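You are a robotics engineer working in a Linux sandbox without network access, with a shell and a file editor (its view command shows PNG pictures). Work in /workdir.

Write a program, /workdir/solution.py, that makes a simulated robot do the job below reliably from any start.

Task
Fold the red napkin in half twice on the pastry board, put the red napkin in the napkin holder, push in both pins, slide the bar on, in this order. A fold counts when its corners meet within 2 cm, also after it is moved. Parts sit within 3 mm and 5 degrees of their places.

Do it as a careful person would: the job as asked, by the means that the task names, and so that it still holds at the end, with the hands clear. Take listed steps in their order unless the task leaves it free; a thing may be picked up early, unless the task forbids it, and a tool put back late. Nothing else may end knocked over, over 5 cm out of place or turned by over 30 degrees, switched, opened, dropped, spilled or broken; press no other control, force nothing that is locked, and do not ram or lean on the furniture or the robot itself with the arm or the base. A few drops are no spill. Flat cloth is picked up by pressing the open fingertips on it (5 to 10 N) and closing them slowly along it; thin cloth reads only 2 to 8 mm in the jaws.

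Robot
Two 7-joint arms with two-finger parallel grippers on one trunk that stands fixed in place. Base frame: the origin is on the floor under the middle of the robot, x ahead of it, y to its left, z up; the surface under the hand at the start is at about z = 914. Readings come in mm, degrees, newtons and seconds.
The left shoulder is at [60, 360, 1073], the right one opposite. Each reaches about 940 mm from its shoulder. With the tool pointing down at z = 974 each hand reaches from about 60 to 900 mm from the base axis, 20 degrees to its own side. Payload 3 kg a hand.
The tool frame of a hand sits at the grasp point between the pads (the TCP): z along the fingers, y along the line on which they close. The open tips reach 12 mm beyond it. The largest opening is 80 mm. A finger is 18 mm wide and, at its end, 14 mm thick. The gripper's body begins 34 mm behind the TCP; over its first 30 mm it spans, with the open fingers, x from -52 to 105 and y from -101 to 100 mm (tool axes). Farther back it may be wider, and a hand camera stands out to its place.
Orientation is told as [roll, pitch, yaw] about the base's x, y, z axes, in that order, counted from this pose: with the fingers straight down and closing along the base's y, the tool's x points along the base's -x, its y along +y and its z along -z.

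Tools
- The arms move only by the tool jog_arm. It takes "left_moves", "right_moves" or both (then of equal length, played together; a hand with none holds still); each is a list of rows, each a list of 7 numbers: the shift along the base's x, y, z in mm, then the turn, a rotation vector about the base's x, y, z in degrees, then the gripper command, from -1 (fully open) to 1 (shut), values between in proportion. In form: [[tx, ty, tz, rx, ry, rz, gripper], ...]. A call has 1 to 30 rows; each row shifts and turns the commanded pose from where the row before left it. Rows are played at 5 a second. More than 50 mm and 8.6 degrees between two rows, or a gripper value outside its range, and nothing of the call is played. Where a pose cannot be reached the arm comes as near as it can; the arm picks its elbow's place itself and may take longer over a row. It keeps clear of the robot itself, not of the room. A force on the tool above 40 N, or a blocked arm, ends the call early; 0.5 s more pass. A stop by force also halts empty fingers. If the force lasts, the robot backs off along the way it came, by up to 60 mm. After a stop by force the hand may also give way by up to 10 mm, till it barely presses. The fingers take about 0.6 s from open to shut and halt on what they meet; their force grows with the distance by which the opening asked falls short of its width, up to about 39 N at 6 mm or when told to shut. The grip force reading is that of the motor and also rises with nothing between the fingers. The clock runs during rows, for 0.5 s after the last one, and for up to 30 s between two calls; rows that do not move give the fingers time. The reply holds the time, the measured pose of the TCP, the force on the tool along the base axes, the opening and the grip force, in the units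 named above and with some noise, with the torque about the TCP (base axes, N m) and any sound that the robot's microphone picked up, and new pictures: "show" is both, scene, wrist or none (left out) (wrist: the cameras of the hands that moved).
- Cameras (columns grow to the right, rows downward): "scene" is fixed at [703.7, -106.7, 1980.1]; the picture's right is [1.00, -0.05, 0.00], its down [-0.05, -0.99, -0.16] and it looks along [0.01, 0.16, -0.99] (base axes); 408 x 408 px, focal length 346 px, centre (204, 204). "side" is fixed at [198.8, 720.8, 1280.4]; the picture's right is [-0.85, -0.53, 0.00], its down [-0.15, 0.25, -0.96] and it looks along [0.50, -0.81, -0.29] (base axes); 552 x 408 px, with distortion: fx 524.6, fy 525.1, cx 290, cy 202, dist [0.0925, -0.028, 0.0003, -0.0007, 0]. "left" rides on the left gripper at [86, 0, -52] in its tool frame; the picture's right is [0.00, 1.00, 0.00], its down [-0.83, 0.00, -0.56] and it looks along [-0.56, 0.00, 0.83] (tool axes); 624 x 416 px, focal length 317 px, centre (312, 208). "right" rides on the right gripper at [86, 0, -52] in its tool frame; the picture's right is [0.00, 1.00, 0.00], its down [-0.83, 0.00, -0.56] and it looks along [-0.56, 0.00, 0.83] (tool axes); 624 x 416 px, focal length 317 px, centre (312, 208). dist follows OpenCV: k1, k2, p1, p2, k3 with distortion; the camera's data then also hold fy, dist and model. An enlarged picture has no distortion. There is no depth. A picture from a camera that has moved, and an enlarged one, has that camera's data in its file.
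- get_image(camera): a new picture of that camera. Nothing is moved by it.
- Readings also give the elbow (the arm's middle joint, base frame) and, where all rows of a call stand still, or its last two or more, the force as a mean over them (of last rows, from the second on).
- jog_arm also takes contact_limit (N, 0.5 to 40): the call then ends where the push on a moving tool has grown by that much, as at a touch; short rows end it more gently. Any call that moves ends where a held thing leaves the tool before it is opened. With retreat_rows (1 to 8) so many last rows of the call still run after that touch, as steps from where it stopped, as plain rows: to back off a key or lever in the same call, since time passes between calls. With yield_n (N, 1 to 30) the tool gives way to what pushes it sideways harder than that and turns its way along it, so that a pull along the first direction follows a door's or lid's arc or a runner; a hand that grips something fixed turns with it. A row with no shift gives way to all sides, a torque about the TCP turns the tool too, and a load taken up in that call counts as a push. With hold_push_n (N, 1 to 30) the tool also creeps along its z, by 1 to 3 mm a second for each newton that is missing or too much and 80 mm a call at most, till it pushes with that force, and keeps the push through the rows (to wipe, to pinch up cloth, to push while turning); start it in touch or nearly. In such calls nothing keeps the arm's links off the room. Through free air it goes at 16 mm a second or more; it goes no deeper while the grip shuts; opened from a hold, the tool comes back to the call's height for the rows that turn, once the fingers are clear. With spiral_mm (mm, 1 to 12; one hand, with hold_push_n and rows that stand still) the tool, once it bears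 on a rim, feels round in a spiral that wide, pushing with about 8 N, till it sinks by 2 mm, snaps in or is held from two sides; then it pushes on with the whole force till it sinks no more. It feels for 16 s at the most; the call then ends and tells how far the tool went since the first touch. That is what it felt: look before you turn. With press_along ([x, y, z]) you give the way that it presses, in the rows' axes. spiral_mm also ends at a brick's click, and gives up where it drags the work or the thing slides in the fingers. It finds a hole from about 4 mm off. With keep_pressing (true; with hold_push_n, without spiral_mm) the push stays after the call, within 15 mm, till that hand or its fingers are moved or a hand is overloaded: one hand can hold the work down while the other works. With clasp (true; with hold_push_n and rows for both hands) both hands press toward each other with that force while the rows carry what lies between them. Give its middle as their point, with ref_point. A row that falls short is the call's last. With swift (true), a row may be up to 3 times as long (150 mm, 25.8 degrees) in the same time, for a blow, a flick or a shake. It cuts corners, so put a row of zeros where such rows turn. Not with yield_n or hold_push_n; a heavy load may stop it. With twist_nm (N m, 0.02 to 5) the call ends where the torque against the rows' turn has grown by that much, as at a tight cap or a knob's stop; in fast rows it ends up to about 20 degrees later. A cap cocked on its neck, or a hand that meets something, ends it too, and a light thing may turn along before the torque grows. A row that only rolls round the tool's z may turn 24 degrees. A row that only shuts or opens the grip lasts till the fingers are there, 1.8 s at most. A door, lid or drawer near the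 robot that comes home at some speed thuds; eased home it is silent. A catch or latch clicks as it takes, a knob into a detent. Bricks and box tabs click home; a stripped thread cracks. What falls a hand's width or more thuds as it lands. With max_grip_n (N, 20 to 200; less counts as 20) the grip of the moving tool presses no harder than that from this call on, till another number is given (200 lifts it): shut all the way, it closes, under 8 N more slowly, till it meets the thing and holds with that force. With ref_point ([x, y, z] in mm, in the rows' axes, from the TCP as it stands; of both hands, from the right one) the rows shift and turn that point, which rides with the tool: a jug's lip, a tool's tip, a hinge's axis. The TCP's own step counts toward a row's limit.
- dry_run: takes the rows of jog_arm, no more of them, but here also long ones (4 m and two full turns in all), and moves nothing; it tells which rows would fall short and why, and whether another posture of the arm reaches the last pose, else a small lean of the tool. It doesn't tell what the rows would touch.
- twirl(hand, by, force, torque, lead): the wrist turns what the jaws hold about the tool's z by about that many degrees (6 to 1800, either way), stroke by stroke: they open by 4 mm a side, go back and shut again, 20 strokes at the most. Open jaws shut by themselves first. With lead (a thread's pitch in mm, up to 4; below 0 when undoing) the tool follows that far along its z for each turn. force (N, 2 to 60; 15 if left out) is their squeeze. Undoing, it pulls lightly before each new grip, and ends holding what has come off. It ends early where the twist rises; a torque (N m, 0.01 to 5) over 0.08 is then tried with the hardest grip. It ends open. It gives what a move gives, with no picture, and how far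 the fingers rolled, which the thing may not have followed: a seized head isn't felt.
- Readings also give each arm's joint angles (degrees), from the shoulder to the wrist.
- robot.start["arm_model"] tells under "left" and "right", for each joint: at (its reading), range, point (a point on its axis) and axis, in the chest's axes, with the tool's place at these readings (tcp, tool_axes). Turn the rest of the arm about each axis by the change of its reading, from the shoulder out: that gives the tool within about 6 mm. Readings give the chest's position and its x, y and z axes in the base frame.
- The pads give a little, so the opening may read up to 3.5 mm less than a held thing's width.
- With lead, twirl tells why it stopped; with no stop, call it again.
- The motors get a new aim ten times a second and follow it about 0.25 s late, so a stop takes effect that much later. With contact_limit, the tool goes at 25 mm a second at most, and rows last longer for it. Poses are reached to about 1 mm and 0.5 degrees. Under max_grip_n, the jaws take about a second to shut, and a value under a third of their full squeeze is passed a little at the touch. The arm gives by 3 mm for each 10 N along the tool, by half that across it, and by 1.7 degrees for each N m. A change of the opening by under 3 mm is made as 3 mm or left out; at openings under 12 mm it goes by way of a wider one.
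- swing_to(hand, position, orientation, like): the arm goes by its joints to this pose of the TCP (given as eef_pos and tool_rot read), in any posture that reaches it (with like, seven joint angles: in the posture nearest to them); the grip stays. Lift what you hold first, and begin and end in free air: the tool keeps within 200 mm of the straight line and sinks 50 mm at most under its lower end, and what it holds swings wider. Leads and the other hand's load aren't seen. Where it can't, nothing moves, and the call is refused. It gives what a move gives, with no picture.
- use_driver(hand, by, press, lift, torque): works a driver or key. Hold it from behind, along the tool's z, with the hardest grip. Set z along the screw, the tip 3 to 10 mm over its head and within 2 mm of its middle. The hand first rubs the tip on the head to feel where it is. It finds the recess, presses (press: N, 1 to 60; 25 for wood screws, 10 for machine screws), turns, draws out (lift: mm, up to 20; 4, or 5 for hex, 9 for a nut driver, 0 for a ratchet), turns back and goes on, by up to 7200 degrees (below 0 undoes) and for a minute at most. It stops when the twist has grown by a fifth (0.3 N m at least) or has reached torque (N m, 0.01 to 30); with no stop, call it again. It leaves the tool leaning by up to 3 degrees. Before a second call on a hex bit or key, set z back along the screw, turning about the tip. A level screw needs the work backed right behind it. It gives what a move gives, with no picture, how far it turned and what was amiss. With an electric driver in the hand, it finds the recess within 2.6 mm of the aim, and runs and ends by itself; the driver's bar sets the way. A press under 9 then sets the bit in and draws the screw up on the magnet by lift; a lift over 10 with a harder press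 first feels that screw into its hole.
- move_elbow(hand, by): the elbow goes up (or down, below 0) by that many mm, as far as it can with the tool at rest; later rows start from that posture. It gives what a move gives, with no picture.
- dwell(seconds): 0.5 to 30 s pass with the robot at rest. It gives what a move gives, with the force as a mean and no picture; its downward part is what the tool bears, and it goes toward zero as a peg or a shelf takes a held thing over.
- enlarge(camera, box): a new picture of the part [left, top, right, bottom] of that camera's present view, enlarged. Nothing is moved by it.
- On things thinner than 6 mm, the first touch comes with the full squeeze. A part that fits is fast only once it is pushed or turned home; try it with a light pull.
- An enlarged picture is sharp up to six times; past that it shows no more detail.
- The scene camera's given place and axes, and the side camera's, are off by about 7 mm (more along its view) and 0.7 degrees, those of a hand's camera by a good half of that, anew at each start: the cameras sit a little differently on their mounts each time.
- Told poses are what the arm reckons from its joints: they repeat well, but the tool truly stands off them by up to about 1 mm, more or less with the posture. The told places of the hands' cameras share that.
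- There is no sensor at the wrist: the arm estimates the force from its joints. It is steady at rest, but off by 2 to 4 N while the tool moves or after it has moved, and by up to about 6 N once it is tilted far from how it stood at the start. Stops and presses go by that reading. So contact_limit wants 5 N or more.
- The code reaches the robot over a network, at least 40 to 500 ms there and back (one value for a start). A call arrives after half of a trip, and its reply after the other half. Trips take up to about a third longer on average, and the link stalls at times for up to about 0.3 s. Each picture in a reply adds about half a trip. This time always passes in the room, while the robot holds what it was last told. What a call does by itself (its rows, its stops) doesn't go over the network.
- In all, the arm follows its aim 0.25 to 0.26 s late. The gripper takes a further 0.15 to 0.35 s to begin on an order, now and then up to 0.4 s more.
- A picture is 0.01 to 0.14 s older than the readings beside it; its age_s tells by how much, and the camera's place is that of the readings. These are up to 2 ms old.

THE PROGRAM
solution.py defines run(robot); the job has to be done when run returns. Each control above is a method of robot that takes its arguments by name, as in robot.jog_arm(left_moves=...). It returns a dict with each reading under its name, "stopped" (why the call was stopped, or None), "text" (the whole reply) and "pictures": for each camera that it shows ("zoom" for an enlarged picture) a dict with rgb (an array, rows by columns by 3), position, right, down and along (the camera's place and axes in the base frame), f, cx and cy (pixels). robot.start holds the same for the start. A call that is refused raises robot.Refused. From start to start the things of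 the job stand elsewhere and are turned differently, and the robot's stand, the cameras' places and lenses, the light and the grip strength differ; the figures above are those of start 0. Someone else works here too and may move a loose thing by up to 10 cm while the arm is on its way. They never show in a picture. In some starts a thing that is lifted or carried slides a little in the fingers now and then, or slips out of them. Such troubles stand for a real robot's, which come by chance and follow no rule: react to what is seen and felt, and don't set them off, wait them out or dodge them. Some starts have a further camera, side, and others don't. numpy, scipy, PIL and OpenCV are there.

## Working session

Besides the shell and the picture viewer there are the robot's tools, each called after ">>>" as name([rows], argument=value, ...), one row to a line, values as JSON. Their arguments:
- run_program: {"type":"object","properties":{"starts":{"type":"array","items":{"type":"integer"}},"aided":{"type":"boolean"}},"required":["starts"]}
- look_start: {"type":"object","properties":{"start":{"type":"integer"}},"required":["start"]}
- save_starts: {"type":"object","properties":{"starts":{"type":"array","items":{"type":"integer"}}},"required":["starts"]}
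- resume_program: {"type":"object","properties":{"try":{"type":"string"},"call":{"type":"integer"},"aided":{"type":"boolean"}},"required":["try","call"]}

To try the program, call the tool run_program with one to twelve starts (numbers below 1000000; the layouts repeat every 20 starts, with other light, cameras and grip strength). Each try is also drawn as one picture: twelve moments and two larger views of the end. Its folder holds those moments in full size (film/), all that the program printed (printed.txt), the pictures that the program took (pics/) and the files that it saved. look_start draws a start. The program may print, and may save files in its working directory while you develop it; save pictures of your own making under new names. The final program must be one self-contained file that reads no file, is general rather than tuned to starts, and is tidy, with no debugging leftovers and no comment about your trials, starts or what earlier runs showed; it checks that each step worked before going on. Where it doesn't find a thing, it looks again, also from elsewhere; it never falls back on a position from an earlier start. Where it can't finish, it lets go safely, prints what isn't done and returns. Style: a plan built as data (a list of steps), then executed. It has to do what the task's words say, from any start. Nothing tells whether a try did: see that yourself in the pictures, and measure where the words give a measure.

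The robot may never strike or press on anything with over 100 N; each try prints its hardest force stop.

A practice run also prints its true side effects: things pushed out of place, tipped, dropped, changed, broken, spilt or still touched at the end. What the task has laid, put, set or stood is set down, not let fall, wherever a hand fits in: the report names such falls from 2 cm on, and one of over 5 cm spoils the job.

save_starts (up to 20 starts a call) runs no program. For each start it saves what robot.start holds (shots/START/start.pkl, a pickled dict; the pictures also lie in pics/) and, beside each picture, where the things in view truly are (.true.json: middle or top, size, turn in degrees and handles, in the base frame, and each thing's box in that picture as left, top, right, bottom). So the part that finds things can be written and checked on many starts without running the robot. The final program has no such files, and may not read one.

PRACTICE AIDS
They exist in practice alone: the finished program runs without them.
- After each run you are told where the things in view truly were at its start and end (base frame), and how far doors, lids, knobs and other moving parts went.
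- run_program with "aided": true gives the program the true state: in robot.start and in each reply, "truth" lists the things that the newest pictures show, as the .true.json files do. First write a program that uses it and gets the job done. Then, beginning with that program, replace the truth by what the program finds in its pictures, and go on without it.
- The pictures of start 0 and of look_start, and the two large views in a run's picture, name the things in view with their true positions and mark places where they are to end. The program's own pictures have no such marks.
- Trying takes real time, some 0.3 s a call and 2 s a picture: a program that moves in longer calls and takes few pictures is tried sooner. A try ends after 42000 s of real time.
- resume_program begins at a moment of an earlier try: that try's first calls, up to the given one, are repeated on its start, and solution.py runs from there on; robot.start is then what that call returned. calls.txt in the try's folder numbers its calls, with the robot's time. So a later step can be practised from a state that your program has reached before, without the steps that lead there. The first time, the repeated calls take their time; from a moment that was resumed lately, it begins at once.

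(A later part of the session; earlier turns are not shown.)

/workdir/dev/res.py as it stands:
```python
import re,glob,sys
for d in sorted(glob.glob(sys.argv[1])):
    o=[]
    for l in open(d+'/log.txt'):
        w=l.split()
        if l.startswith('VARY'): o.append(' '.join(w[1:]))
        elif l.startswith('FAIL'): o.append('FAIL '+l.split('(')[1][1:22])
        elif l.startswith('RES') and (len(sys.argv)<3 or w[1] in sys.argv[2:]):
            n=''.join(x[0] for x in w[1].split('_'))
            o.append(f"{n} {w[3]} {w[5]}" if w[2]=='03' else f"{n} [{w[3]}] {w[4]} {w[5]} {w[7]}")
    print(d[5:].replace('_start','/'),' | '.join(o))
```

>>> run_program(starts=[20,21,23,26,27,29,31,33,34,35,37,39], aided=true)

```text
start 20: the program ran to its end; ended at 93 s after 65 calls; force stops 0; side effects: none; picture: runs/034_start20/film.png
truly, at the start (base frame, mm): red napkin middle [755.0, 17.0, 927.0], its own corners [[606.0, 157.0, 915.0], [612.0, -124.0, 915.0], [905.0, -128.0, 927.0], [900.0, 166.0, 927.0]], 97% lying open; pastry board top [809.0, 14.0, 926.0], turned -89.0 degrees; napkin holder top [690.0, -300.0, 922.0], turned 0.0 degrees; weight bar middle [666.0, 314.0, 923.0], turned -3.0 degrees; brass pin middle [647.0, 370.0, 946.0], turned -92.0 degrees; brass pin middle [697.0, 368.0, 946.0], turned -92.0 degrees; napkin holder middle [690.0, -300.0, 927.0], turned 0.0 degrees; bottle stopper middle [661.0, 253.0, 924.0], turned -174.0 degrees; pin block middle [672.0, 369.0, 924.0], turned -2.0 degrees; pastry board middle [809.0, 14.0, 920.0], turned -89.0 degrees; cutlery drawer middle [736.0, -255.0, 786.0], slid to 0.0 (shut 0.0, open 380.0)
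truly, at the end (base frame, mm): red napkin middle [730.0, -60.0, 932.0], its own corners [[782.0, 42.0, 928.0], [776.0, 14.0, 927.0], [783.0, 0.0, 927.0], [797.0, 18.0, 928.0]], 28% lying open; pastry board top [809.0, 14.0, 926.0], turned -89.0 degrees; napkin holder top [690.0, -300.0, 922.0], turned 0.0 degrees; weight bar middle [666.0, 314.0, 923.0], turned -3.0 degrees; brass pin middle [647.0, 370.0, 946.0], turned -92.0 degrees; brass pin middle [697.0, 368.0, 946.0], turned -92.0 degrees; bottle stopper middle [661.0, 253.0, 924.0], turned -174.0 degrees; pastry board middle [809.0, 14.0, 920.0], turned -89.0 degrees; napkin holder middle [690.0, -300.0, 927.0], turned 0.0 degrees; pin block middle [672.0, 369.0, 924.0], turned -2.0 degrees; towel drawer middle [737.0, 172.0, 787.0], slid to 0.0 (shut 0.0, open 380.0); cutlery drawer middle [736.0, -255.0, 786.0], slid to 0.0 (shut 0.0, open 380.0)
truly, parts that move: cutlery drawer slides from 0 (shut) to 380 (open) mm: 0 at the start, 0 to 0 on the way, 0 at the end; towel drawer slides from 0 (shut) to 380 (open) mm: 0 at the start, 0 to 0 on the way, 0 at the end; wrap drawer slides from 0 (shut) to 380 (open) mm: 0 at the start, 0 to 0 on the way, 0 at the end
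fold the napkin in half again: the napkin does not lie folded in half
fold the napkin in half again: the napkin does not lie folded in half
Not done: fold the napkin in half again; put the napkin in the holder

start 21: the program ran to its end; ended at 106 s after 64 calls; force stops 0; side effects: none; picture: runs/034_start21/film.png
truly, at the start (base frame, mm): red napkin middle [717.0, -50.0, 925.0], its own corners [[574.0, 98.0, 915.0], [568.0, -184.0, 915.0], [860.0, -201.0, 927.0], [869.0, 93.0, 927.0]], 97% lying open; pastry board top [807.0, -32.0, 926.0], turned -87.0 degrees; napkin holder top [690.0, -350.0, 922.0], turned 0.0 degrees; weight bar middle [697.0, 270.0, 923.0], turned 7.0 degrees; brass pin middle [674.0, 371.0, 946.0], turned -110.0 degrees; brass pin middle [721.0, 354.0, 946.0], turned -110.0 degrees; bottle stopper middle [661.0, 203.0, 924.0], turned -174.0 degrees; pin block middle [697.0, 363.0, 924.0], turned -20.0 degrees; napkin holder middle [690.0, -350.0, 927.0], turned 0.0 degrees; pastry board middle [807.0, -32.0, 920.0], turned -87.0 degrees; towel drawer middle [737.0, 122.0, 787.0], slid to 0.0 (shut 0.0, open 380.0); cutlery drawer middle [736.0, -305.0, 786.0], slid to 0.0 (shut 0.0, open 380.0)
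truly, at the end (base frame, mm): red napkin middle [693.0, -372.0, 932.0], its own corners [[761.0, -317.0, 925.0], [760.0, -319.0, 924.0], [763.0, -318.0, 923.0], [765.0, -318.0, 926.0]], 16% lying open; pastry board top [807.0, -32.0, 926.0], turned -87.0 degrees; napkin holder top [690.0, -350.0, 922.0], turned 0.0 degrees; weight bar middle [697.0, 270.0, 923.0], turned 7.0 degrees; brass pin middle [674.0, 371.0, 946.0], turned -110.0 degrees; brass pin middle [721.0, 354.0, 946.0], turned -110.0 degrees; napkin holder middle [690.0, -350.0, 927.0], turned 0.0 degrees; pin block middle [697.0, 363.0, 924.0], turned -20.0 degrees; bottle stopper middle [661.0, 203.0, 924.0], turned -174.0 degrees; pastry board middle [807.0, -32.0, 920.0], turned -87.0 degrees; tea towel middle [960.0, 451.0, 917.0], its own corners [[793.0, 565.0, 915.0], [795.0, 561.0, 917.0], [802.0, 562.0, 918.0], [807.0, 562.0, 920.0]], 27% lying open
truly, parts that move: towel drawer slides from 0 (shut) to 380 (open) mm: 0 at the start, 0 to 0 on the way, 0 at the end; cutlery drawer slides from 0 (shut) to 380 (open) mm: 0 at the start, 0 to 0 on the way, 0 at the end; wrap drawer slides from 0 (shut) to 380 (open) mm: 0 at the start, 0 to 0 on the way, 0 at the end
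Done.

start 23: the program ran to its end; ended at 98 s after 65 calls; force stops 0; side effects: none; picture: runs/034_start23/film.png
truly, at the start (base frame, mm): red napkin middle [757.0, 26.0, 928.0], its own corners [[609.0, 171.0, 927.0], [607.0, -110.0, 927.0], [903.0, -122.0, 927.0], [907.0, 171.0, 927.0]], 98% lying open; pastry board top [743.0, 17.0, 926.0], turned -89.0 degrees; napkin holder top [690.0, -300.0, 922.0], turned 0.0 degrees; weight bar middle [683.0, 329.0, 923.0], turned -3.0 degrees; brass pin middle [636.0, 402.0, 946.0], turned -103.0 degrees; brass pin middle [685.0, 391.0, 946.0], turned -103.0 degrees; pin block middle [661.0, 397.0, 924.0], turned -13.0 degrees; bottle stopper middle [661.0, 254.0, 924.0], turned -174.0 degrees; napkin holder middle [690.0, -300.0, 927.0], turned 0.0 degrees; pastry board middle [743.0, 17.0, 920.0], turned -89.0 degrees
truly, at the end (base frame, mm): red napkin middle [692.0, -284.0, 925.0], its own corners [[756.0, -205.0, 925.0], [755.0, -205.0, 924.0], [760.0, -206.0, 923.0], [764.0, -227.0, 926.0]], 26% lying open; pastry board top [746.0, 22.0, 926.0], turned -90.0 degrees; napkin holder top [690.0, -300.0, 922.0], turned 0.0 degrees; weight bar middle [683.0, 329.0, 923.0], turned -3.0 degrees; brass pin middle [636.0, 402.0, 946.0], turned -103.0 degrees; brass pin middle [685.0, 391.0, 946.0], turned -103.0 degrees; napkin holder middle [690.0, -300.0, 927.0], turned 0.0 degrees; pin block middle [661.0, 397.0, 924.0], turned -13.0 degrees; bottle stopper middle [661.0, 254.0, 924.0], turned -174.0 degrees; cutlery drawer middle [736.0, -255.0, 786.0], slid to 0.0 (shut 0.0, open 380.0); pastry board middle [746.0, 22.0, 920.0], turned -90.0 degrees; towel drawer middle [737.0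, 172.0, 787.0], slid to 0.0 (shut 0.0, open 380.0); wrap drawer middle [740.0, 527.0, 789.0], slid to 0.0 (shut 0.0, open 380.0); tea towel middle [960.0, 502.0, 917.0], its own corners [[793.0, 616.0, 915.0], [795.0, 611.0, 917.0], [802.0, 612.0, 918.0], [806.0, 612.0, 920.0]], 27% lying open
truly, parts that move: cutlery drawer slides from 0 (shut) to 380 (open) mm: 0 at the start, 0 to 0 on the way, 0 at the end; towel drawer slides from 0 (shut) to 380 (open) mm: 0 at the start, 0 to 0 on the way, 0 at the end; wrap drawer slides from 0 (shut) to 380 (open) mm: 0 at the start, 0 to 0 on the way, 0 at the end
Done.

start 26: the program ran to its end; ended at 95 s after 67 calls; force stops 0; side effects: none; picture: runs/034_start26/film.png
truly, at the start (base frame, mm): red napkin middle [724.0, -9.0, 926.0], its own corners [[575.0, 132.0, 915.0], [579.0, -149.0, 915.0], [873.0, -154.0, 927.0], [870.0, 140.0, 927.0]], 97% lying open; pastry board top [807.0, -38.0, 926.0], turned -90.0 degrees; napkin holder top [690.0, -350.0, 922.0], turned 0.0 degrees; weight bar middle [669.0, 257.0, 923.0], turned 4.0 degrees; brass pin middle [705.0, 327.0, 946.0], turned -57.0 degrees; brass pin middle [747.0, 354.0, 946.0], turned -57.0 degrees; bottle stopper middle [661.0, 203.0, 924.0], turned -174.0 degrees; napkin holder middle [690.0, -350.0, 927.0], turned 0.0 degrees; pin block middle [726.0, 341.0, 924.0], turned 33.0 degrees; pastry board middle [807.0, -38.0, 920.0], turned -90.0 degrees; cutlery drawer middle [736.0, -305.0, 786.0], slid to 0.0 (shut 0.0, open 380.0)
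truly, at the end (base frame, mm): red napkin middle [686.0, -336.0, 928.0], its own corners [[714.0, -256.0, 925.0], [751.0, -264.0, 924.0], [767.0, -264.0, 923.0], [752.0, -278.0, 925.0]], 25% lying open; pastry board top [813.0, -27.0, 926.0], turned -92.0 degrees; napkin holder top [690.0, -350.0, 922.0], turned 0.0 degrees; weight bar middle [669.0, 257.0, 923.0], turned 4.0 degrees; brass pin middle [705.0, 327.0, 946.0], turned -57.0 degrees; brass pin middle [747.0, 354.0, 946.0], turned -57.0 degrees; napkin holder middle [690.0, -350.0, 927.0], turned 0.0 degrees; pin block middle [726.0, 341.0, 924.0], turned 33.0 degrees; bottle stopper middle [661.0, 203.0, 924.0], turned -174.0 degrees; cutlery drawer middle [736.0, -305.0, 786.0], slid to 0.0 (shut 0.0, open 380.0); wrap drawer middle [740.0, 477.0, 789.0], slid to 0.0 (shut 0.0, open 380.0); pastry board middle [813.0, -27.0, 920.0], turned -92.0 degrees; towel drawer middle [737.0, 122.0, 787.0], slid to 0.0 (shut 0.0, open 380.0); tea towel middle [960.0, 451.0, 917.0], its own corners [[793.0, 565.0, 915.0], [795.0, 561.0, 917.0], [802.0, 562.0, 918.0], [807.0, 562.0, 920.0]], 27% lying open
truly, parts that move: cutlery drawer slides from 0 (shut) to 380 (open) mm: 0 at the start, 0 to 0 on the way, 0 at the end; towel drawer slides from 0 (shut) to 380 (open) mm: 0 at the start, 0 to 0 on the way, 0 at the end; wrap drawer slides from 0 (shut) to 380 (open) mm: 0 at the start, 0 to 0 on the way, 0 at the end
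Done.

start 27: the program ran to its end; ended at 111 s after 65 calls; force stops 0; side effects: none; picture: runs/034_start27/film.png
truly, at the start (base frame, mm): red napkin middle [752.0, -31.0, 927.0], its own corners [[602.0, 110.0, 920.0], [606.0, -171.0, 927.0], [902.0, -176.0, 927.0], [898.0, 118.0, 927.0]], 98% lying open; pastry board top [784.0, -22.0, 926.0], turned -93.0 degrees; napkin holder top [690.0, -350.0, 922.0], turned 0.0 degrees; weight bar middle [572.0, 313.0, 923.0], turned 88.0 degrees; brass pin middle [673.0, 274.0, 946.0], turned -74.0 degrees; brass pin middle [721.0, 288.0, 946.0], turned -74.0 degrees; bottle stopper middle [661.0, 203.0, 924.0], turned -174.0 degrees; pin block middle [697.0, 281.0, 924.0], turned 16.0 degrees; napkin holder middle [690.0, -350.0, 927.0], turned 0.0 degrees
truly, at the end (base frame, mm): red napkin middle [694.0, -359.0, 931.0], its own corners [[760.0, -299.0, 925.0], [762.0, -301.0, 924.0], [767.0, -301.0, 923.0], [768.0, -314.0, 926.0]], 19% lying open; pastry board top [783.0, -28.0, 926.0], turned -93.0 degrees; napkin holder top [690.0, -350.0, 922.0], turned 0.0 degrees; weight bar middle [572.0, 313.0, 923.0], turned 88.0 degrees; brass pin middle [673.0, 274.0, 946.0], turned -74.0 degrees; brass pin middle [721.0, 288.0, 946.0], turned -74.0 degrees; napkin holder middle [690.0, -350.0, 927.0], turned 0.0 degrees; pin block middle [697.0, 281.0, 924.0], turned 16.0 degrees; cutlery drawer middle [736.0, -305.0, 786.0], slid to 0.0 (shut 0.0, open 380.0); bottle stopper middle [661.0, 203.0, 924.0], turned -174.0 degrees; wrap drawer middle [740.0, 477.0, 789.0], slid to 0.0 (shut 0.0, open 380.0); pastry board middle [783.0, -28.0, 920.0], turned -93.0 degrees; towel drawer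 middle [737.0, 122.0, 787.0], slid to 0.0 (shut 0.0, open 380.0); tea towel middle [960.0, 451.0, 917.0], its own corners [[793.0, 565.0, 915.0], [795.0, 561.0, 917.0], [802.0, 562.0, 918.0], [807.0, 562.0, 920.0]], 27% lying open
truly, parts that move: cutlery drawer slides from 0 (shut) to 380 (open) mm: 0 at the start, 0 to 0 on the way, 0 at the end; towel drawer slides from 0 (shut) to 380 (open) mm: 0 at the start, 0 to 0 on the way, 0 at the end; wrap drawer slides from 0 (shut) to 380 (open) mm: 0 at the start, 0 to 0 on the way, 0 at the end
Done.

start 29: the program ran to its end; ended at 97 s after 64 calls; force stops 0; side effects: none; picture: runs/034_start29/film.png
truly, at the start (base frame, mm): red napkin middle [746.0, 9.0, 928.0], its own corners [[603.0, 159.0, 927.0], [591.0, -122.0, 927.0], [887.0, -144.0, 927.0], [901.0, 149.0, 926.0]], 98% lying open; pastry board top [714.0, 13.0, 926.0], turned -91.0 degrees; napkin holder top [690.0, -300.0, 922.0], turned 0.0 degrees; weight bar middle [822.0, 307.0, 923.0], turned 4.0 degrees; brass pin middle [677.0, 406.0, 946.0], turned -117.0 degrees; brass pin middle [722.0, 383.0, 946.0], turned -117.0 degrees; bottle stopper middle [661.0, 253.0, 924.0], turned -174.0 degrees; pin block middle [699.0, 394.0, 924.0], turned -27.0 degrees; napkin holder middle [690.0, -300.0, 927.0], turned 0.0 degrees; pastry board middle [714.0, 13.0, 920.0], turned -91.0 degrees
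truly, at the end (base frame, mm): red napkin middle [696.0, -286.0, 925.0], its own corners [[768.0, -211.0, 925.0], [761.0, -211.0, 924.0], [766.0, -212.0, 923.0], [771.0, -231.0, 925.0]], 26% lying open; pastry board top [720.0, 24.0, 926.0], turned -92.0 degrees; napkin holder top [690.0, -300.0, 922.0], turned 0.0 degrees; weight bar middle [822.0, 307.0, 923.0], turned 4.0 degrees; brass pin middle [677.0, 406.0, 946.0], turned -117.0 degrees; brass pin middle [722.0, 383.0, 946.0], turned -117.0 degrees; napkin holder middle [690.0, -300.0, 927.0], turned 0.0 degrees; bottle stopper middle [661.0, 253.0, 924.0], turned -174.0 degrees; pin block middle [699.0, 394.0, 924.0], turned -27.0 degrees; cutlery drawer middle [736.0, -255.0, 786.0], slid to 0.0 (shut 0.0, open 380.0); pastry board middle [720.0, 24.0, 920.0], turned -92.0 degrees; towel drawer middle [737.0, 172.0, 787.0], slid to 0.0 (shut 0.0, open 380.0); wrap drawer middle [740.0, 527.0, 789.0], slid to 0.0 (shut 0.0, open 380.0); tea towel middle [960.0, 501.0, 917.0], its own corners [[793.0, 615.0, 915.0], [795.0, 611.0, 917.0], [802.0, 612.0, 918.0], [807.0, 612.0, 920.0]], 27% lying open
truly, parts that move: cutlery drawer slides from 0 (shut) to 380 (open) mm: 0 at the start, 0 to 0 on the way, 0 at the end; towel drawer slides from 0 (shut) to 380 (open) mm: 0 at the start, 0 to 0 on the way, 0 at the end; wrap drawer slides from 0 (shut) to 380 (open) mm: 0 at the start, 0 to 0 on the way, 0 at the end
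Done.

start 31: the program ran to its end; ended at 141 s after 81 calls; force stops 1, the hardest at 40 N; side effects: none; picture: runs/034_start31/film.png
truly, at the start (base frame, mm): red napkin middle [728.0, 9.0, 928.0], its own corners [[563.0, 133.0, 927.0], [596.0, -146.0, 927.0], [892.0, -120.0, 927.0], [858.0, 172.0, 927.0]], 98% lying open; pastry board top [736.0, 25.0, 926.0], turned -88.0 degrees; napkin holder top [690.0, -300.0, 922.0], turned 0.0 degrees; weight bar middle [727.0, 319.0, 923.0], turned 6.0 degrees; brass pin middle [599.0, 405.0, 946.0], turned -109.0 degrees; brass pin middle [647.0, 388.0, 946.0], turned -109.0 degrees; napkin holder middle [690.0, -300.0, 927.0], turned 0.0 degrees; pin block middle [623.0, 396.0, 924.0], turned -19.0 degrees; bottle stopper middle [661.0, 253.0, 924.0], turned -174.0 degrees; pastry board middle [736.0, 25.0, 920.0], turned -88.0 degrees; cutlery drawer middle [736.0, -255.0, 786.0], slid to 0.0 (shut 0.0, open 380.0)
truly, at the end (base frame, mm): red napkin middle [691.0, -273.0, 926.0], its own corners [[758.0, -194.0, 932.0], [755.0, -196.0, 930.0], [759.0, -196.0, 929.0], [761.0, -220.0, 926.0]], 27% lying open; pastry board top [743.0, 40.0, 926.0], turned -91.0 degrees; napkin holder top [690.0, -300.0, 922.0], turned 0.0 degrees; weight bar middle [727.0, 319.0, 923.0], turned 6.0 degrees; brass pin middle [599.0, 405.0, 946.0], turned -109.0 degrees; brass pin middle [647.0, 388.0, 946.0], turned -109.0 degrees; napkin holder middle [690.0, -300.0, 927.0], turned 0.0 degrees; pin block middle [623.0, 396.0, 924.0], turned -19.0 degrees; bottle stopper middle [661.0, 253.0, 924.0], turned -174.0 degrees; cutlery drawer middle [736.0, -255.0, 786.0], slid to 0.0 (shut 0.0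, open 380.0); pastry board middle [743.0, 40.0, 920.0], turned -91.0 degrees; towel drawer middle [737.0, 172.0, 787.0], slid to 0.0 (shut 0.0, open 380.0); wrap drawer middle [740.0, 527.0, 789.0], slid to 0.0 (shut 0.0, open 380.0); tea towel middle [960.0, 501.0, 917.0], its own corners [[793.0, 615.0, 915.0], [795.0, 611.0, 917.0], [802.0, 612.0, 918.0], [807.0, 612.0, 920.0]], 27% lying open
truly, parts that move: cutlery drawer slides from 0 (shut) to 380 (open) mm: 0 at the start, 0 to 0 on the way, 0 at the end; towel drawer slides from 0 (shut) to 380 (open) mm: 0 at the start, 0 to 0 on the way, 0 at the end; wrap drawer slides from 0 (shut) to 380 (open) mm: 0 at the start, 0 to 0 on the way, 0 at the end
put the napkin in the holder: stopped in row 2 (right hand): the held thing left the tool; the commanded pose is now the measured one
Done.

start 33: the program ran to its end; ended at 102 s after 66 calls; force stops 0; side effects: none; picture: runs/034_start33/film.png
truly, at the start (base frame, mm): red napkin middle [744.0, -12.0, 928.0], its own corners [[596.0, 133.0, 927.0], [593.0, -148.0, 927.0], [889.0, -161.0, 927.0], [894.0, 132.0, 927.0]], 99% lying open; pastry board top [763.0, -20.0, 926.0], turned -87.0 degrees; napkin holder top [690.0, -350.0, 922.0], turned 0.0 degrees; weight bar middle [701.0, 270.0, 923.0], turned 5.0 degrees; brass pin middle [646.0, 379.0, 946.0], turned -100.0 degrees; brass pin middle [696.0, 371.0, 946.0], turned -100.0 degrees; bottle stopper middle [661.0, 203.0, 924.0], turned -174.0 degrees; pin block middle [671.0, 375.0, 924.0], turned -10.0 degrees; napkin holder middle [690.0, -350.0, 927.0], turned 0.0 degrees; pastry board middle [763.0, -20.0, 920.0], turned -87.0 degrees
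truly, at the end (base frame, mm): red napkin middle [695.0, -319.0, 927.0], its own corners [[766.0, -290.0, 925.0], [759.0, -212.0, 927.0], [770.0, -220.0, 929.0], [767.0, -306.0, 926.0]], 33% lying open; pastry board top [763.0, -21.0, 926.0], turned -86.0 degrees; napkin holder top [690.0, -350.0, 922.0], turned 0.0 degrees; weight bar middle [701.0, 270.0, 923.0], turned 5.0 degrees; brass pin middle [646.0, 379.0, 946.0], turned -100.0 degrees; brass pin middle [696.0, 371.0, 946.0], turned -100.0 degrees; napkin holder middle [690.0, -350.0, 927.0], turned 0.0 degrees; pin block middle [671.0, 375.0, 924.0], turned -10.0 degrees; bottle stopper middle [661.0, 203.0, 924.0], turned -174.0 degrees; pastry board middle [763.0, -21.0, 920.0], turned -86.0 degrees; tea towel middle [960.0, 451.0, 917.0], its own corners [[793.0, 565.0, 915.0], [795.0, 561.0, 917.0], [802.0, 562.0, 918.0], [807.0, 562.0, 920.0]], 27% lying open
truly, parts that move: towel drawer slides from 0 (shut) to 380 (open) mm: 0 at the start, 0 to 0 on the way, 0 at the end; cutlery drawer slides from 0 (shut) to 380 (open) mm: 0 at the start, 0 to 0 on the way, 0 at the end; wrap drawer slides from 0 (shut) to 380 (open) mm: 0 at the start, 0 to 0 on the way, 0 at the end
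Done.

start 34: the program ran to its end; ended at 152 s after 96 calls; force stops 0; side effects: none; picture: runs/034_start34/film.png
truly, at the start (base frame, mm): red napkin middle [747.0, -16.0, 926.0], its own corners [[592.0, 119.0, 915.0], [615.0, -165.0, 915.0], [903.0, -152.0, 927.0], [886.0, 140.0, 927.0]], 96% lying open; pastry board top [817.0, -31.0, 926.0], turned -89.0 degrees; napkin holder top [690.0, -350.0, 922.0], turned 0.0 degrees; weight bar middle [666.0, 273.0, 923.0], turned 1.0 degrees; brass pin middle [682.0, 367.0, 946.0], turned -108.0 degrees; brass pin middle [730.0, 351.0, 946.0], turned -108.0 degrees; bottle stopper middle [661.0, 203.0, 924.0], turned -174.0 degrees; pin block middle [706.0, 359.0, 924.0], turned -18.0 degrees; napkin holder middle [690.0, -350.0, 927.0], turned 0.0 degrees
truly, at the end (base frame, mm): red napkin middle [693.0, -351.0, 927.0], its own corners [[760.0, -276.0, 925.0], [758.0, -276.0, 924.0], [763.0, -276.0, 923.0], [765.0, -305.0, 927.0]], 24% lying open; pastry board top [826.0, -22.0, 926.0], turned -91.0 degrees; napkin holder top [690.0, -350.0, 922.0], turned 0.0 degrees; weight bar middle [666.0, 273.0, 923.0], turned 1.0 degrees; brass pin middle [682.0, 367.0, 946.0], turned -108.0 degrees; brass pin middle [730.0, 351.0, 946.0], turned -108.0 degrees; napkin holder middle [690.0, -350.0, 927.0], turned 0.0 degrees; pin block middle [706.0, 359.0, 924.0], turned -18.0 degrees; bottle stopper middle [661.0, 203.0, 924.0], turned -174.0 degrees; pastry board middle [826.0, -22.0, 920.0], turned -91.0 degrees; tea towel middle [960.0, 451.0, 917.0], its own corners [[793.0, 565.0, 915.0], [795.0, 561.0, 917.0], [802.0, 562.0, 918.0], [807.0, 562.0, 920.0]], 27% lying open
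truly, parts that move: cutlery drawer slides from 0 (shut) to 380 (open) mm: 0 at the start, 0 to 0 on the way, 0 at the end; towel drawer slides from 0 (shut) to 380 (open) mm: 0 at the start, 0 to 0 on the way, 0 at the end; wrap drawer slides from 0 (shut) to 380 (open) mm: 0 at the start, 0 to 0 on the way, 0 at the end
put the napkin in the holder: stopped in row 2 (right hand): the held thing left the tool; the commanded pose is now the measured one
put the napkin in the holder: stopped in row 2 (right hand): the held thing left the tool; the commanded pose is now the measured one
Done.

start 35: the program ran to its end; ended at 96 s after 65 calls; force stops 0; side effects: none; picture: runs/034_start35/film.png
truly, at the start (base frame, mm): red napkin middle [731.0, 3.0, 928.0], its own corners [[590.0, 155.0, 927.0], [574.0, -126.0, 927.0], [869.0, -153.0, 927.0], [888.0, 140.0, 927.0]], 97% lying open; pastry board top [754.0, 20.0, 926.0], turned -90.0 degrees; napkin holder top [690.0, -300.0, 922.0], turned 0.0 degrees; weight bar middle [713.0, 332.0, 923.0], turned -2.0 degrees; brass pin middle [668.0, 390.0, 946.0], turned -91.0 degrees; brass pin middle [718.0, 389.0, 946.0], turned -91.0 degrees; napkin holder middle [690.0, -300.0, 927.0], turned 0.0 degrees; bottle stopper middle [661.0, 253.0, 924.0], turned -174.0 degrees; pastry board middle [754.0, 20.0, 920.0], turned -90.0 degrees; pin block middle [693.0, 390.0, 924.0], turned -1.0 degrees; cutlery drawer middle [736.0, -255.0, 786.0], slid to 0.0 (shut 0.0, open 380.0); towel drawer middle [737.0, 172.0, 787.0], slid to 0.0 (shut 0.0, open 380.0)
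truly, at the end (base frame, mm): red napkin middle [695.0, -284.0, 925.0], its own corners [[768.0, -212.0, 925.0], [766.0, -214.0, 924.0], [774.0, -222.0, 923.0], [769.0, -230.0, 926.0]], 25% lying open; pastry board top [764.0, 44.0, 926.0], turned -94.0 degrees; napkin holder top [690.0, -300.0, 922.0], turned 0.0 degrees; weight bar middle [713.0, 332.0, 923.0], turned -2.0 degrees; brass pin middle [668.0, 390.0, 946.0], turned -91.0 degrees; brass pin middle [718.0, 389.0, 946.0], turned -91.0 degrees; napkin holder middle [690.0, -300.0, 927.0], turned 0.0 degrees; bottle stopper middle [661.0, 253.0, 924.0], turned -174.0 degrees; pin block middle [693.0, 390.0, 924.0], turned -1.0 degrees; cutlery drawer middle [736.0, -255.0, 786.0], slid to 0.0 (shut 0.0, open 380.0); towel drawer middle [737.0, 172.0, 787.0], slid to 0.0 (shut 0.0, open 380.0); pastry board middle [764.0, 44.0, 920.0], turned -94.0 degrees; wrap drawer middle [740.0, 527.0, 789.0], slid to 0.0 (shut 0.0, open 380.0); tea towel middle [960.0, 501.0, 917.0], its own corners [[793.0, 615.0, 915.0], [795.0, 611.0, 917.0], [802.0, 612.0, 918.0], [807.0, 612.0, 920.0]], 27% lying open
truly, parts that move: cutlery drawer slides from 0 (shut) to 380 (open) mm: 0 at the start, 0 to 0 on the way, 0 at the end; towel drawer slides from 0 (shut) to 380 (open) mm: 0 at the start, 0 to 0 on the way, 0 at the end; wrap drawer slides from 0 (shut) to 380 (open) mm: 0 at the start, 0 to 0 on the way, 0 at the end
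Done.

start 37: the program ran to its end; ended at 112 s after 67 calls; force stops 0; side effects: none; picture: runs/034_start37/film.png
truly, at the start (base frame, mm): red napkin middle [758.0, 42.0, 927.0], its own corners [[606.0, 182.0, 927.0], [612.0, -99.0, 927.0], [908.0, -103.0, 927.0], [904.0, 191.0, 927.0]], 98% lying open; pastry board top [742.0, 14.0, 926.0], turned -91.0 degrees; napkin holder top [690.0, -300.0, 922.0], turned 0.0 degrees; weight bar middle [728.0, 302.0, 923.0], turned 1.0 degrees; brass pin middle [608.0, 382.0, 946.0], turned -66.0 degrees; brass pin middle [654.0, 402.0, 946.0], turned -66.0 degrees; bottle stopper middle [661.0, 253.0, 924.0], turned -174.0 degrees; napkin holder middle [690.0, -300.0, 927.0], turned 0.0 degrees; pin block middle [631.0, 392.0, 924.0], turned 24.0 degrees; pastry board middle [742.0, 14.0, 920.0], turned -91.0 degrees
truly, at the end (base frame, mm): red napkin middle [693.0, -217.0, 929.0], its own corners [[746.0, -116.0, 929.0], [742.0, -116.0, 927.0], [756.0, -129.0, 927.0], [756.0, -206.0, 931.0]], 31% lying open; pastry board top [741.0, 9.0, 926.0], turned -91.0 degrees; napkin holder top [690.0, -300.0, 922.0], turned 0.0 degrees; weight bar middle [728.0, 302.0, 923.0], turned 1.0 degrees; brass pin middle [608.0, 382.0, 946.0], turned -66.0 degrees; brass pin middle [654.0, 402.0, 946.0], turned -66.0 degrees; napkin holder middle [690.0, -300.0, 927.0], turned 0.0 degrees; pin block middle [631.0, 392.0, 924.0], turned 24.0 degrees; bottle stopper middle [661.0, 253.0, 924.0], turned -174.0 degrees; cutlery drawer middle [736.0, -255.0, 786.0], slid to 0.0 (shut 0.0, open 380.0); pastry board middle [741.0, 9.0, 920.0], turned -91.0 degrees; towel drawer middle [737.0, 172.0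, 787.0], slid to 0.0 (shut 0.0, open 380.0); wrap drawer middle [740.0, 527.0, 789.0], slid to 0.0 (shut 0.0, open 380.0); tea towel middle [960.0, 501.0, 917.0], its own corners [[793.0, 615.0, 915.0], [795.0, 611.0, 917.0], [802.0, 612.0, 918.0], [807.0, 612.0, 920.0]], 27% lying open
truly, parts that move: cutlery drawer slides from 0 (shut) to 380 (open) mm: 0 at the start, 0 to 0 on the way, 0 at the end; towel drawer slides from 0 (shut) to 380 (open) mm: 0 at the start, 0 to 0 on the way, 0 at the end; wrap drawer slides from 0 (shut) to 380 (open) mm: 0 at the start, 0 to 0 on the way, 0 at the end
Done.

start 39: the program ran to its end; ended at 102 s after 65 calls; force stops 0; side effects: none; picture: runs/034_start39/film.png
truly, at the start (base frame, mm): red napkin middle [737.0, 0.0, 928.0], its own corners [[582.0, 137.0, 927.0], [593.0, -143.0, 927.0], [890.0, -142.0, 927.0], [880.0, 152.0, 927.0]], 98% lying open; pastry board top [768.0, 18.0, 926.0], turned -88.0 degrees; napkin holder top [690.0, -300.0, 922.0], turned 0.0 degrees; weight bar middle [676.0, 331.0, 923.0], turned -1.0 degrees; brass pin middle [695.0, 401.0, 946.0], turned -91.0 degrees; brass pin middle [745.0, 399.0, 946.0], turned -91.0 degrees; bottle stopper middle [661.0, 253.0, 924.0], turned -174.0 degrees; napkin holder middle [690.0, -300.0, 927.0], turned 0.0 degrees; pin block middle [720.0, 400.0, 924.0], turned -1.0 degrees; pastry board middle [768.0, 18.0, 920.0], turned -88.0 degrees; cutlery drawer middle [736.0, -255.0, 786.0], slid to 0.0 (shut 0.0, open 380.0)
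truly, at the end (base frame, mm): red napkin middle [693.0, -278.0, 925.0], its own corners [[760.0, -199.0, 925.0], [758.0, -200.0, 924.0], [764.0, -203.0, 923.0], [765.0, -226.0, 926.0]], 26% lying open; pastry board top [773.0, 30.0, 926.0], turned -89.0 degrees; napkin holder top [690.0, -300.0, 922.0], turned 0.0 degrees; weight bar middle [676.0, 331.0, 923.0], turned -1.0 degrees; brass pin middle [695.0, 401.0, 946.0], turned -91.0 degrees; brass pin middle [745.0, 399.0, 946.0], turned -91.0 degrees; napkin holder middle [690.0, -300.0, 927.0], turned 0.0 degrees; bottle stopper middle [661.0, 253.0, 924.0], turned -174.0 degrees; pin block middle [720.0, 400.0, 924.0], turned -1.0 degrees; cutlery drawer middle [736.0, -255.0, 786.0], slid to 0.0 (shut 0.0, open 380.0); towel drawer middle [737.0, 172.0, 787.0], slid to 0.0 (shut 0.0, open 380.0); pastry board middle [773.0, 30.0, 920.0], turned -89.0 degrees; tea towel middle [960.0, 501.0, 917.0], its own corners [[793.0, 615.0, 915.0], [795.0, 611.0, 917.0], [802.0, 612.0, 918.0], [807.0, 612.0, 920.0]], 27% lying open
truly, parts that move: cutlery drawer slides from 0 (shut) to 380 (open) mm: 0 at the start, 0 to 0 on the way, 0 at the end; towel drawer slides from 0 (shut) to 380 (open) mm: 0 at the start, 0 to 0 on the way, 0 at the end; wrap drawer slides from 0 (shut) to 380 (open) mm: 0 at the start, 0 to 0 on the way, 0 at the end
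Done.
```

```bash
cd /workdir; N=$(ls runs | tail -1 | cut -c1-3); python3 dev/res.py "runs/$N*"; for d in runs/$N*; do echo ${d: -2} $(grep "HELD c" $d/log.txt | cut -d' ' -f3) $(grep "HELD f" $d/log.txt | sed -n 2p); done
```

```text
034/20 0 0 | fo -5,1,-1 -3,4,0 | fa [42] -1,42,1 -7,14,0 14,18,1 | FAIL the napkin does not l | fa [42] -1,42,1 -7,14,0 14,18,1 | FAIL the napkin does not l | fa [42] -1,42,1 -7,14,0 14,18,1
034/21 1 -6 | fo -5,3,0 -2,3,0 | fa [7] -5,4,2 -5,2,1 0,2,3 | cn [5] -2,1,2 -3,-1,1 2,0,3
034/23 2 0 | fo -3,3,-1 -3,4,0 | fa [8] -5,5,2 -7,4,1 -2,5,3 | cn [24] -4,1,2 -5,1,1 4,-21,3
034/26 0 -6 | fo -64,9,0 0,17,0 | fa [58] -57,13,2 -17,2,0 -5,6,0 | cn [54] -53,8,2 -16,0,1 -15,-14,2
034/27 1 0 | fo -4,4,0 -2,5,0 | fa [11] -8,7,2 -6,5,1 -1,3,2 | cn [17] -7,2,2 -5,0,1 1,-13,3
034/29 2 -6 | fo -2,1,-1 -2,2,0 | fa [11] 2,10,2 -7,9,0 1,10,3 | cn [22] 2,1,2 -5,1,1 5,-19,2
034/31 0 0 | fo -3,1,0 -4,3,0 | fa [7] -1,4,2 -6,3,1 0,3,3 | FAIL stopped in row 2  | cn [14] -1,5,2 -6,4,1 1,-8,3 | cn [27] -1,2,3 -4,0,1 2,-24,-3
034/33 1 -6 | fo -4,2,0 -4,3,0 | fa [19] -8,12,2 -14,13,0 -7,12,3 | cn [94] -4,-70,-4 -11,8,-2 -3,-86,-3
034/34 2 0 | fo -3,2,-1 -3,3,0 | fa [11] -7,7,2 -9,6,1 -4,5,3 | FAIL stopped in row 2  | cn [17] -6,8,2 -8,6,1 -2,-9,3 | FAIL stopped in row 2  | cn [28] -6,6,2 -8,5,1 -8,-22,3 | cn [30] -3,0,2 -5,0,1 2,-29,4
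034/35 0 -6 | fo -2,2,0 -2,4,0 | fa [14] -6,11,2 -9,10,1 -6,12,3 | cn [18] -6,10,2 -8,8,1 -5,-8,3
034/37 1 0 | fo -3,1,0 -4,3,0 | fa [20] -8,16,1 -12,16,0 -6,14,2 | cn [91] -10,13,2 -14,13,0 0,-77,4
034/39 2 -6 | fo -3,2,0 -3,3,0 | fa [10] -5,7,2 -8,6,1 -3,6,2 | cn [27] -4,4,2 -6,3,1 1,-23,3
20 HELD f 7.3 03 -12,25,0 12 -3,16,0 32 15,28,0
21 4.4 4.4 4.4 HELD f 2.6 03 -5,6,-2 12 -5,4,0 32 2,1,2
23 2.4 2.2 2.6 HELD f 2.4 03 0,4,-2 12 -6,6,0 32 -2,3,2
26 2.4 2.4 2.4 HELD f 2.4 03 -47,19,0 12 -16,4,0 32 -5,2,0
27 4.2 4.2 4.2 HELD f 2.6 03 -7,5,-1 12 -6,5,0 32 1,3,1
29 2.4 2.4 2.4 HELD f 2.4 03 0,-1,0 12 -5,10,0 32 2,11,0
31 2.6 2.6 2.6 HELD f 2.6 03 -2,3,-1 12 -5,4,0 32 2,3,1
33 2.0 2.0 2.0 HELD f 2.6 03 -1,-2,0 12 -6,26,0 32 2,30,0
34 4.9 4.9 4.9 HELD f 3.1 03 -4,2,0 12 -7,7,0 32 0,8,0
35 3.1 3.1 3.1 HELD f 2.6 03 0,-1,0 12 -8,12,0 32 -5,15,0
37 1.8 1.8 1.8 HELD f 2.9 03 -2,-2,0 12 1,40,0 32 8,44,0
39 2.4 2.4 2.4 HELD f 2.7 03 -3,2,-1 12 -8,10,0 32 -1,10,1
```

```bash
cd /workdir && ls && wc -l src/*.py && cat src/1_head.py src/2_arms.py
```

```text
build.py
dev
grid.py
pics
runs
shots
solution.py
src
src_v2
src_v3
src_v3b
src_v4
src_v5
start0
truth.py
v
  147 src/1_head.py
  116 src/2_arms.py
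  394 src/3_vision.py
  214 src/4_cloth.py
  287 src/5_parts.py
   72 src/6_plan.py
 1230 total
"""Fold the napkin twice, lay it in its holder, push in the pins, slide the bar on.

Everything is found with the two hand cameras, which are first calibrated on the counter.
Neither arm reaches both the parts and the holder, so the left hand sets each part down on
the cleared board and the right hand takes it from there.
Units are mm, degrees and newtons, in the base frame.
"""
import itertools
import math
from contextlib import suppress
from functools import partial
from typing import Callable, NamedTuple, Optional

import cv2
import numpy as np
from scipy.optimize import least_squares, minimize
from scipy.spatial.transform import Rotation

LEFT, RIGHT = HANDS = ("left", "right")
SIDE = {LEFT: 1, RIGHT: -1}
OTHER = {LEFT: RIGHT, RIGHT: LEFT}
X, Y, Z = np.eye(3)

# The robot.
DOWN = np.diag([-1.0, 1.0, -1.0])
SHOULDER = {h: np.array([60.0, 360.0 * SIDE[h], 1073.0]) for h in HANDS}
FLANGE, WRIST_OFFSET, WRIST_REACH = 207, 88, 703
TIP = 12                # from the TCP to the fingertips
FINGER = (18, 14)       # width and thickness of a fingertip
STIFFNESS = 2.3         # N for each mm that a hand is told to go into a surface
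EMPTY_GAP = 0.9         # shut jaws that read less hold nothing

# The things.
COUNTER = 914
NAPKIN = 298
BOARD_SIZE, BOARD_TOP = 350, COUNTER + 12
HOLDER_FLOOR, HOLDER_TOP, HOLDER_INSIDE = COUNTER + 8, COUNTER + 26, 210
BLOCK_TOP, BLOCK_DEPTH = COUNTER + 20, 16
PIN_LENGTH, PIN_RADIUS, PIN_SPACING, SOCKET_DEPTH = 56, 4, 232, 18
BAR_LENGTH, BAR_WIDTH, BAR_HEIGHT = 254, 22, 18


class Failed(Exception):
    """A step did not work."""


# ---------------------------------------------------------------- geometry

def vec(*values):
    return np.array(values, float)


def norm(v):
    return float(np.linalg.norm(v))


def unit(v):
    return v / norm(v)


def at(p, z):
    return vec(p[0], p[1], z)


def heading(v):
    return math.degrees(math.atan2(v[1], v[0]))


def toward(angle):
    return vec(math.cos(math.radians(angle)), math.sin(math.radians(angle)), 0)


def wrap(angle, period):
    return (angle + period / 2) % period - period / 2


def turn(rotvec):
    return Rotation.from_rotvec(rotvec, degrees=True).as_matrix()


def turn_between(a, b):
    return Rotation.from_matrix(b @ a.T).as_rotvec(degrees=True)


def tool(yaw, lean=0.0, azimuth=None):
    """Axes of a hand that points down, yawed, with its fingers then leant toward an azimuth."""
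    azimuth = yaw if azimuth is None else azimuth
    return turn(lean * toward(azimuth - 90)) @ turn(yaw * Z) @ DOWN


def in_reach(hand, p, axes):
    z = axes[:, 2]
    d = p - FLANGE * z - SHOULDER[hand]
    return math.hypot(d @ z, norm(d - (d @ z) * z) - WRIST_OFFSET) < WRIST_REACH


def least_lean(hand, *stops):
    """The smallest lean with which a hand reaches every (point, yaw, azimuth)."""
    for lean in range(41):
        if all(in_reach(hand, p, tool(yaw, lean, azimuth)) for p, yaw, azimuth in stops):
            return lean
    raise Failed(f"the {hand} hand does not reach that far")


def tip_drop(axes, gap):
    """How far the lowest corner of the fingertips lies below the TCP."""
    return float(np.abs(axes[2]) @ [FINGER[0] / 2, gap / 2 + FINGER[1], TIP])


class Rect(NamedTuple):
    """A level rectangle: u runs along its length and w across it, to the left of u."""
    centre: np.ndarray
    yaw: float
    length: float = 0.0
    width: float = 0.0

    @property
    def u(self):
        return toward(self.yaw)

    @property
    def w(self):
        return toward(self.yaw + 90)

    def point(self, along, across=0.0, up=0.0):
        return self.centre + self.u * along + self.w * across + Z * up

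    def corner(self, end, side):
        return self.point(end * self.length / 2, side * self.width / 2)

    def corners(self):
        return np.array([self.corner(end, side) for end in (-1, 1) for side in (-1, 1)])

    def margin(self, p):
        """How far points lie inside the nearest edge."""
        d = p - self.centre
        return np.minimum(self.length / 2 - np.abs(d @ self.u), self.width / 2 - np.abs(d @ self.w))


def bounding_rect(points, yaw=0.0):
    """The smallest rectangle round the points, with u within 45 degrees of yaw."""
    yaw += wrap(cv2.minAreaRect(points[:, :2].astype(np.float32))[2] - yaw, 90)
    axes = turn(yaw * Z)
    low, high = (points @ axes).min(0), (points @ axes).max(0)
    return Rect(axes @ (low + high) / 2, yaw, *(high - low)[:2])


# ---------------------------------------------------------------- motion

class Arms:
    """Moves the hands to absolute poses, keeping track of what they were last told."""

    def __init__(self, robot):
        self.robot = robot
        self.reply = robot.start
        self.aim = {h: self.pose(h) for h in HANDS}
        self.opening = dict.fromkeys(HANDS, 80)

    def pos(self, hand):
        return vec(*self.reply[hand + "_eef_pos"])

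    def pose(self, hand):
        angles = self.reply[hand + "_tool_rot"]
        return self.pos(hand), Rotation.from_euler("xyz", angles, degrees=True).as_matrix() @ DOWN

    def gap(self, hand):
        return self.reply[hand + "_finger_gap"]

    def load(self, hand):
        return self.reply[hand + "_contact_force"][2]

    def holds(self, hand):
        return self.opening[hand] == 0 and self.gap(hand) > EMPTY_GAP

    def play(self, paths, open_to=None, **options):
        """Play equally long lists of poses. Tells whether the hands got to their end.

        With open_to, the jaws open evenly on the way.
        """
        count = len(next(iter(paths.values())))
        grips = {h: 1 - np.linspace(self.opening[h], open_to or self.opening[h], count + 1)[1:] / 40
                 for h in paths}
        self.opening.update({h: open_to or self.opening[h] for h in paths})
        for first in range(0, count, 30):
            moves = {}
            for hand, path in paths.items():
                poses = [self.aim[hand]] + path[first:first + 30]
                moves[hand + "_moves"] = [
                    np.r_[q - p, turn_between(a, b), grip].tolist()
                    for (p, a), (q, b), grip in zip(poses, poses[1:], grips[hand][first:])]
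                self.aim[hand] = poses[-1]
            self.reply = self.robot.jog_arm(**moves, **options)
            astray = any(norm(self.aim[h][0] - self.pos(h)) > 22 for h in paths)
            if self.reply["stopped"] or "out of reach" in self.reply["text"] or astray:
                self.aim.update({h: self.pose(h) for h in paths})
                return False
        return True

    def attempt(self, goals, step=40.0, turn_step=8.2, **options):
        """Take each hand through (waypoints..., end axes or None) in straight lines."""
        routes = {h: [self.aim[h][0], *goal[:-1]] for h, goal in goals.items()}
        turns = {h: np.zeros(3) if goal[-1] is None else turn_between(self.aim[h][1], goal[-1])
                 for h, goal in goals.items()}
        legs = np.max([np.linalg.norm(np.diff(r, axis=0), axis=1) for r in routes.values()], 0)
        legs += 1e-3
        rows = max(legs.sum() / step, max(norm(t) for t in turns.values()) / turn_step)
        counts = np.ceil(rows * legs / legs.sum()).astype(int)
        paths = {}
        for hand, route in routes.items():
            points = [a + (b - a) * k / n for a, b, n in zip(route, route[1:], counts)
                      for k in range(1, n + 1)]
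            paths[hand] = [(p, turn(turns[hand] * k / len(points)) @ self.aim[hand][1])
                           for k, p in enumerate(points, 1)]
        return self.play(paths, **options)

    def move(self, goals, step=40.0, **options):
        if not self.attempt(goals, step, **options):
            raise Failed(self.reply["stopped"] or "a hand fell short of its goal")

    def settle(self, hands):
        """In free air, take out what is left between the aim and the measured pose."""
        for _ in range(3):
            paths = {h: [self.aim[h]] for h in hands
                     if norm((self.aim[h][0] - self.pos(h)) * vec(1, 1, 0.5)) > 0.7
                     or norm(turn_between(self.aim[h][1], self.pose(h)[1])) > 0.35}
            if not paths:
                return
            self.aim.update({h: self.pose(h) for h in paths})
            self.play(paths)

    def shift(self, offsets, step=40.0):
        self.move({h: (self.aim[h][0] + d, None) for h, d in offsets.items()}, step)

    def jaws(self, hands, opening, rows=1):
        self.opening.update(dict.fromkeys(hands, opening))
        self.play({h: [self.aim[h]] * rows for h in hands})

    def press(self, forces, surface, spots=None):
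        """Lower the fingertips on a surface till each hand pushes with its force.

        Gives for each hand the commanded height at which it would just touch.
        """
        spots = spots or {h: self.aim[h][0] for h in forces}
        level = {h: surface + tip_drop(self.aim[h][1], self.opening[h]) for h in forces}
        self.move({h: (at(spots[h], level[h] + 22), at(spots[h], level[h] + 5), None)
                   for h in forces}, step=25)
        free = {h: self.load(h) for h in forces}
        down = {h: 5 + forces[h] / STIFFNESS for h in forces}
        for _ in range(6):
            self.shift({h: -Z * d for h, d in down.items()}, step=4)
            push = {h: self.load(h) - free[h] for h in forces}
            down = {h: float(np.clip((forces[h] - push[h]) / STIFFNESS, -2.5, 2.5))
                    for h in forces if not -1.5 < push[h] - forces[h] < 2}
            if not down:
                return {h: self.aim[h][0][2] + push[h] / STIFFNESS for h in forces}
        raise Failed("the fingertips do not settle on the surface")

    def feel_in(self, hand):
        """Feel round in a small spiral till the held part drops into place."""
        self.play({hand: [self.aim[hand]] * 2}, hold_push_n=12, spiral_mm=4)
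        self.aim[hand] = self.pose(hand)
```

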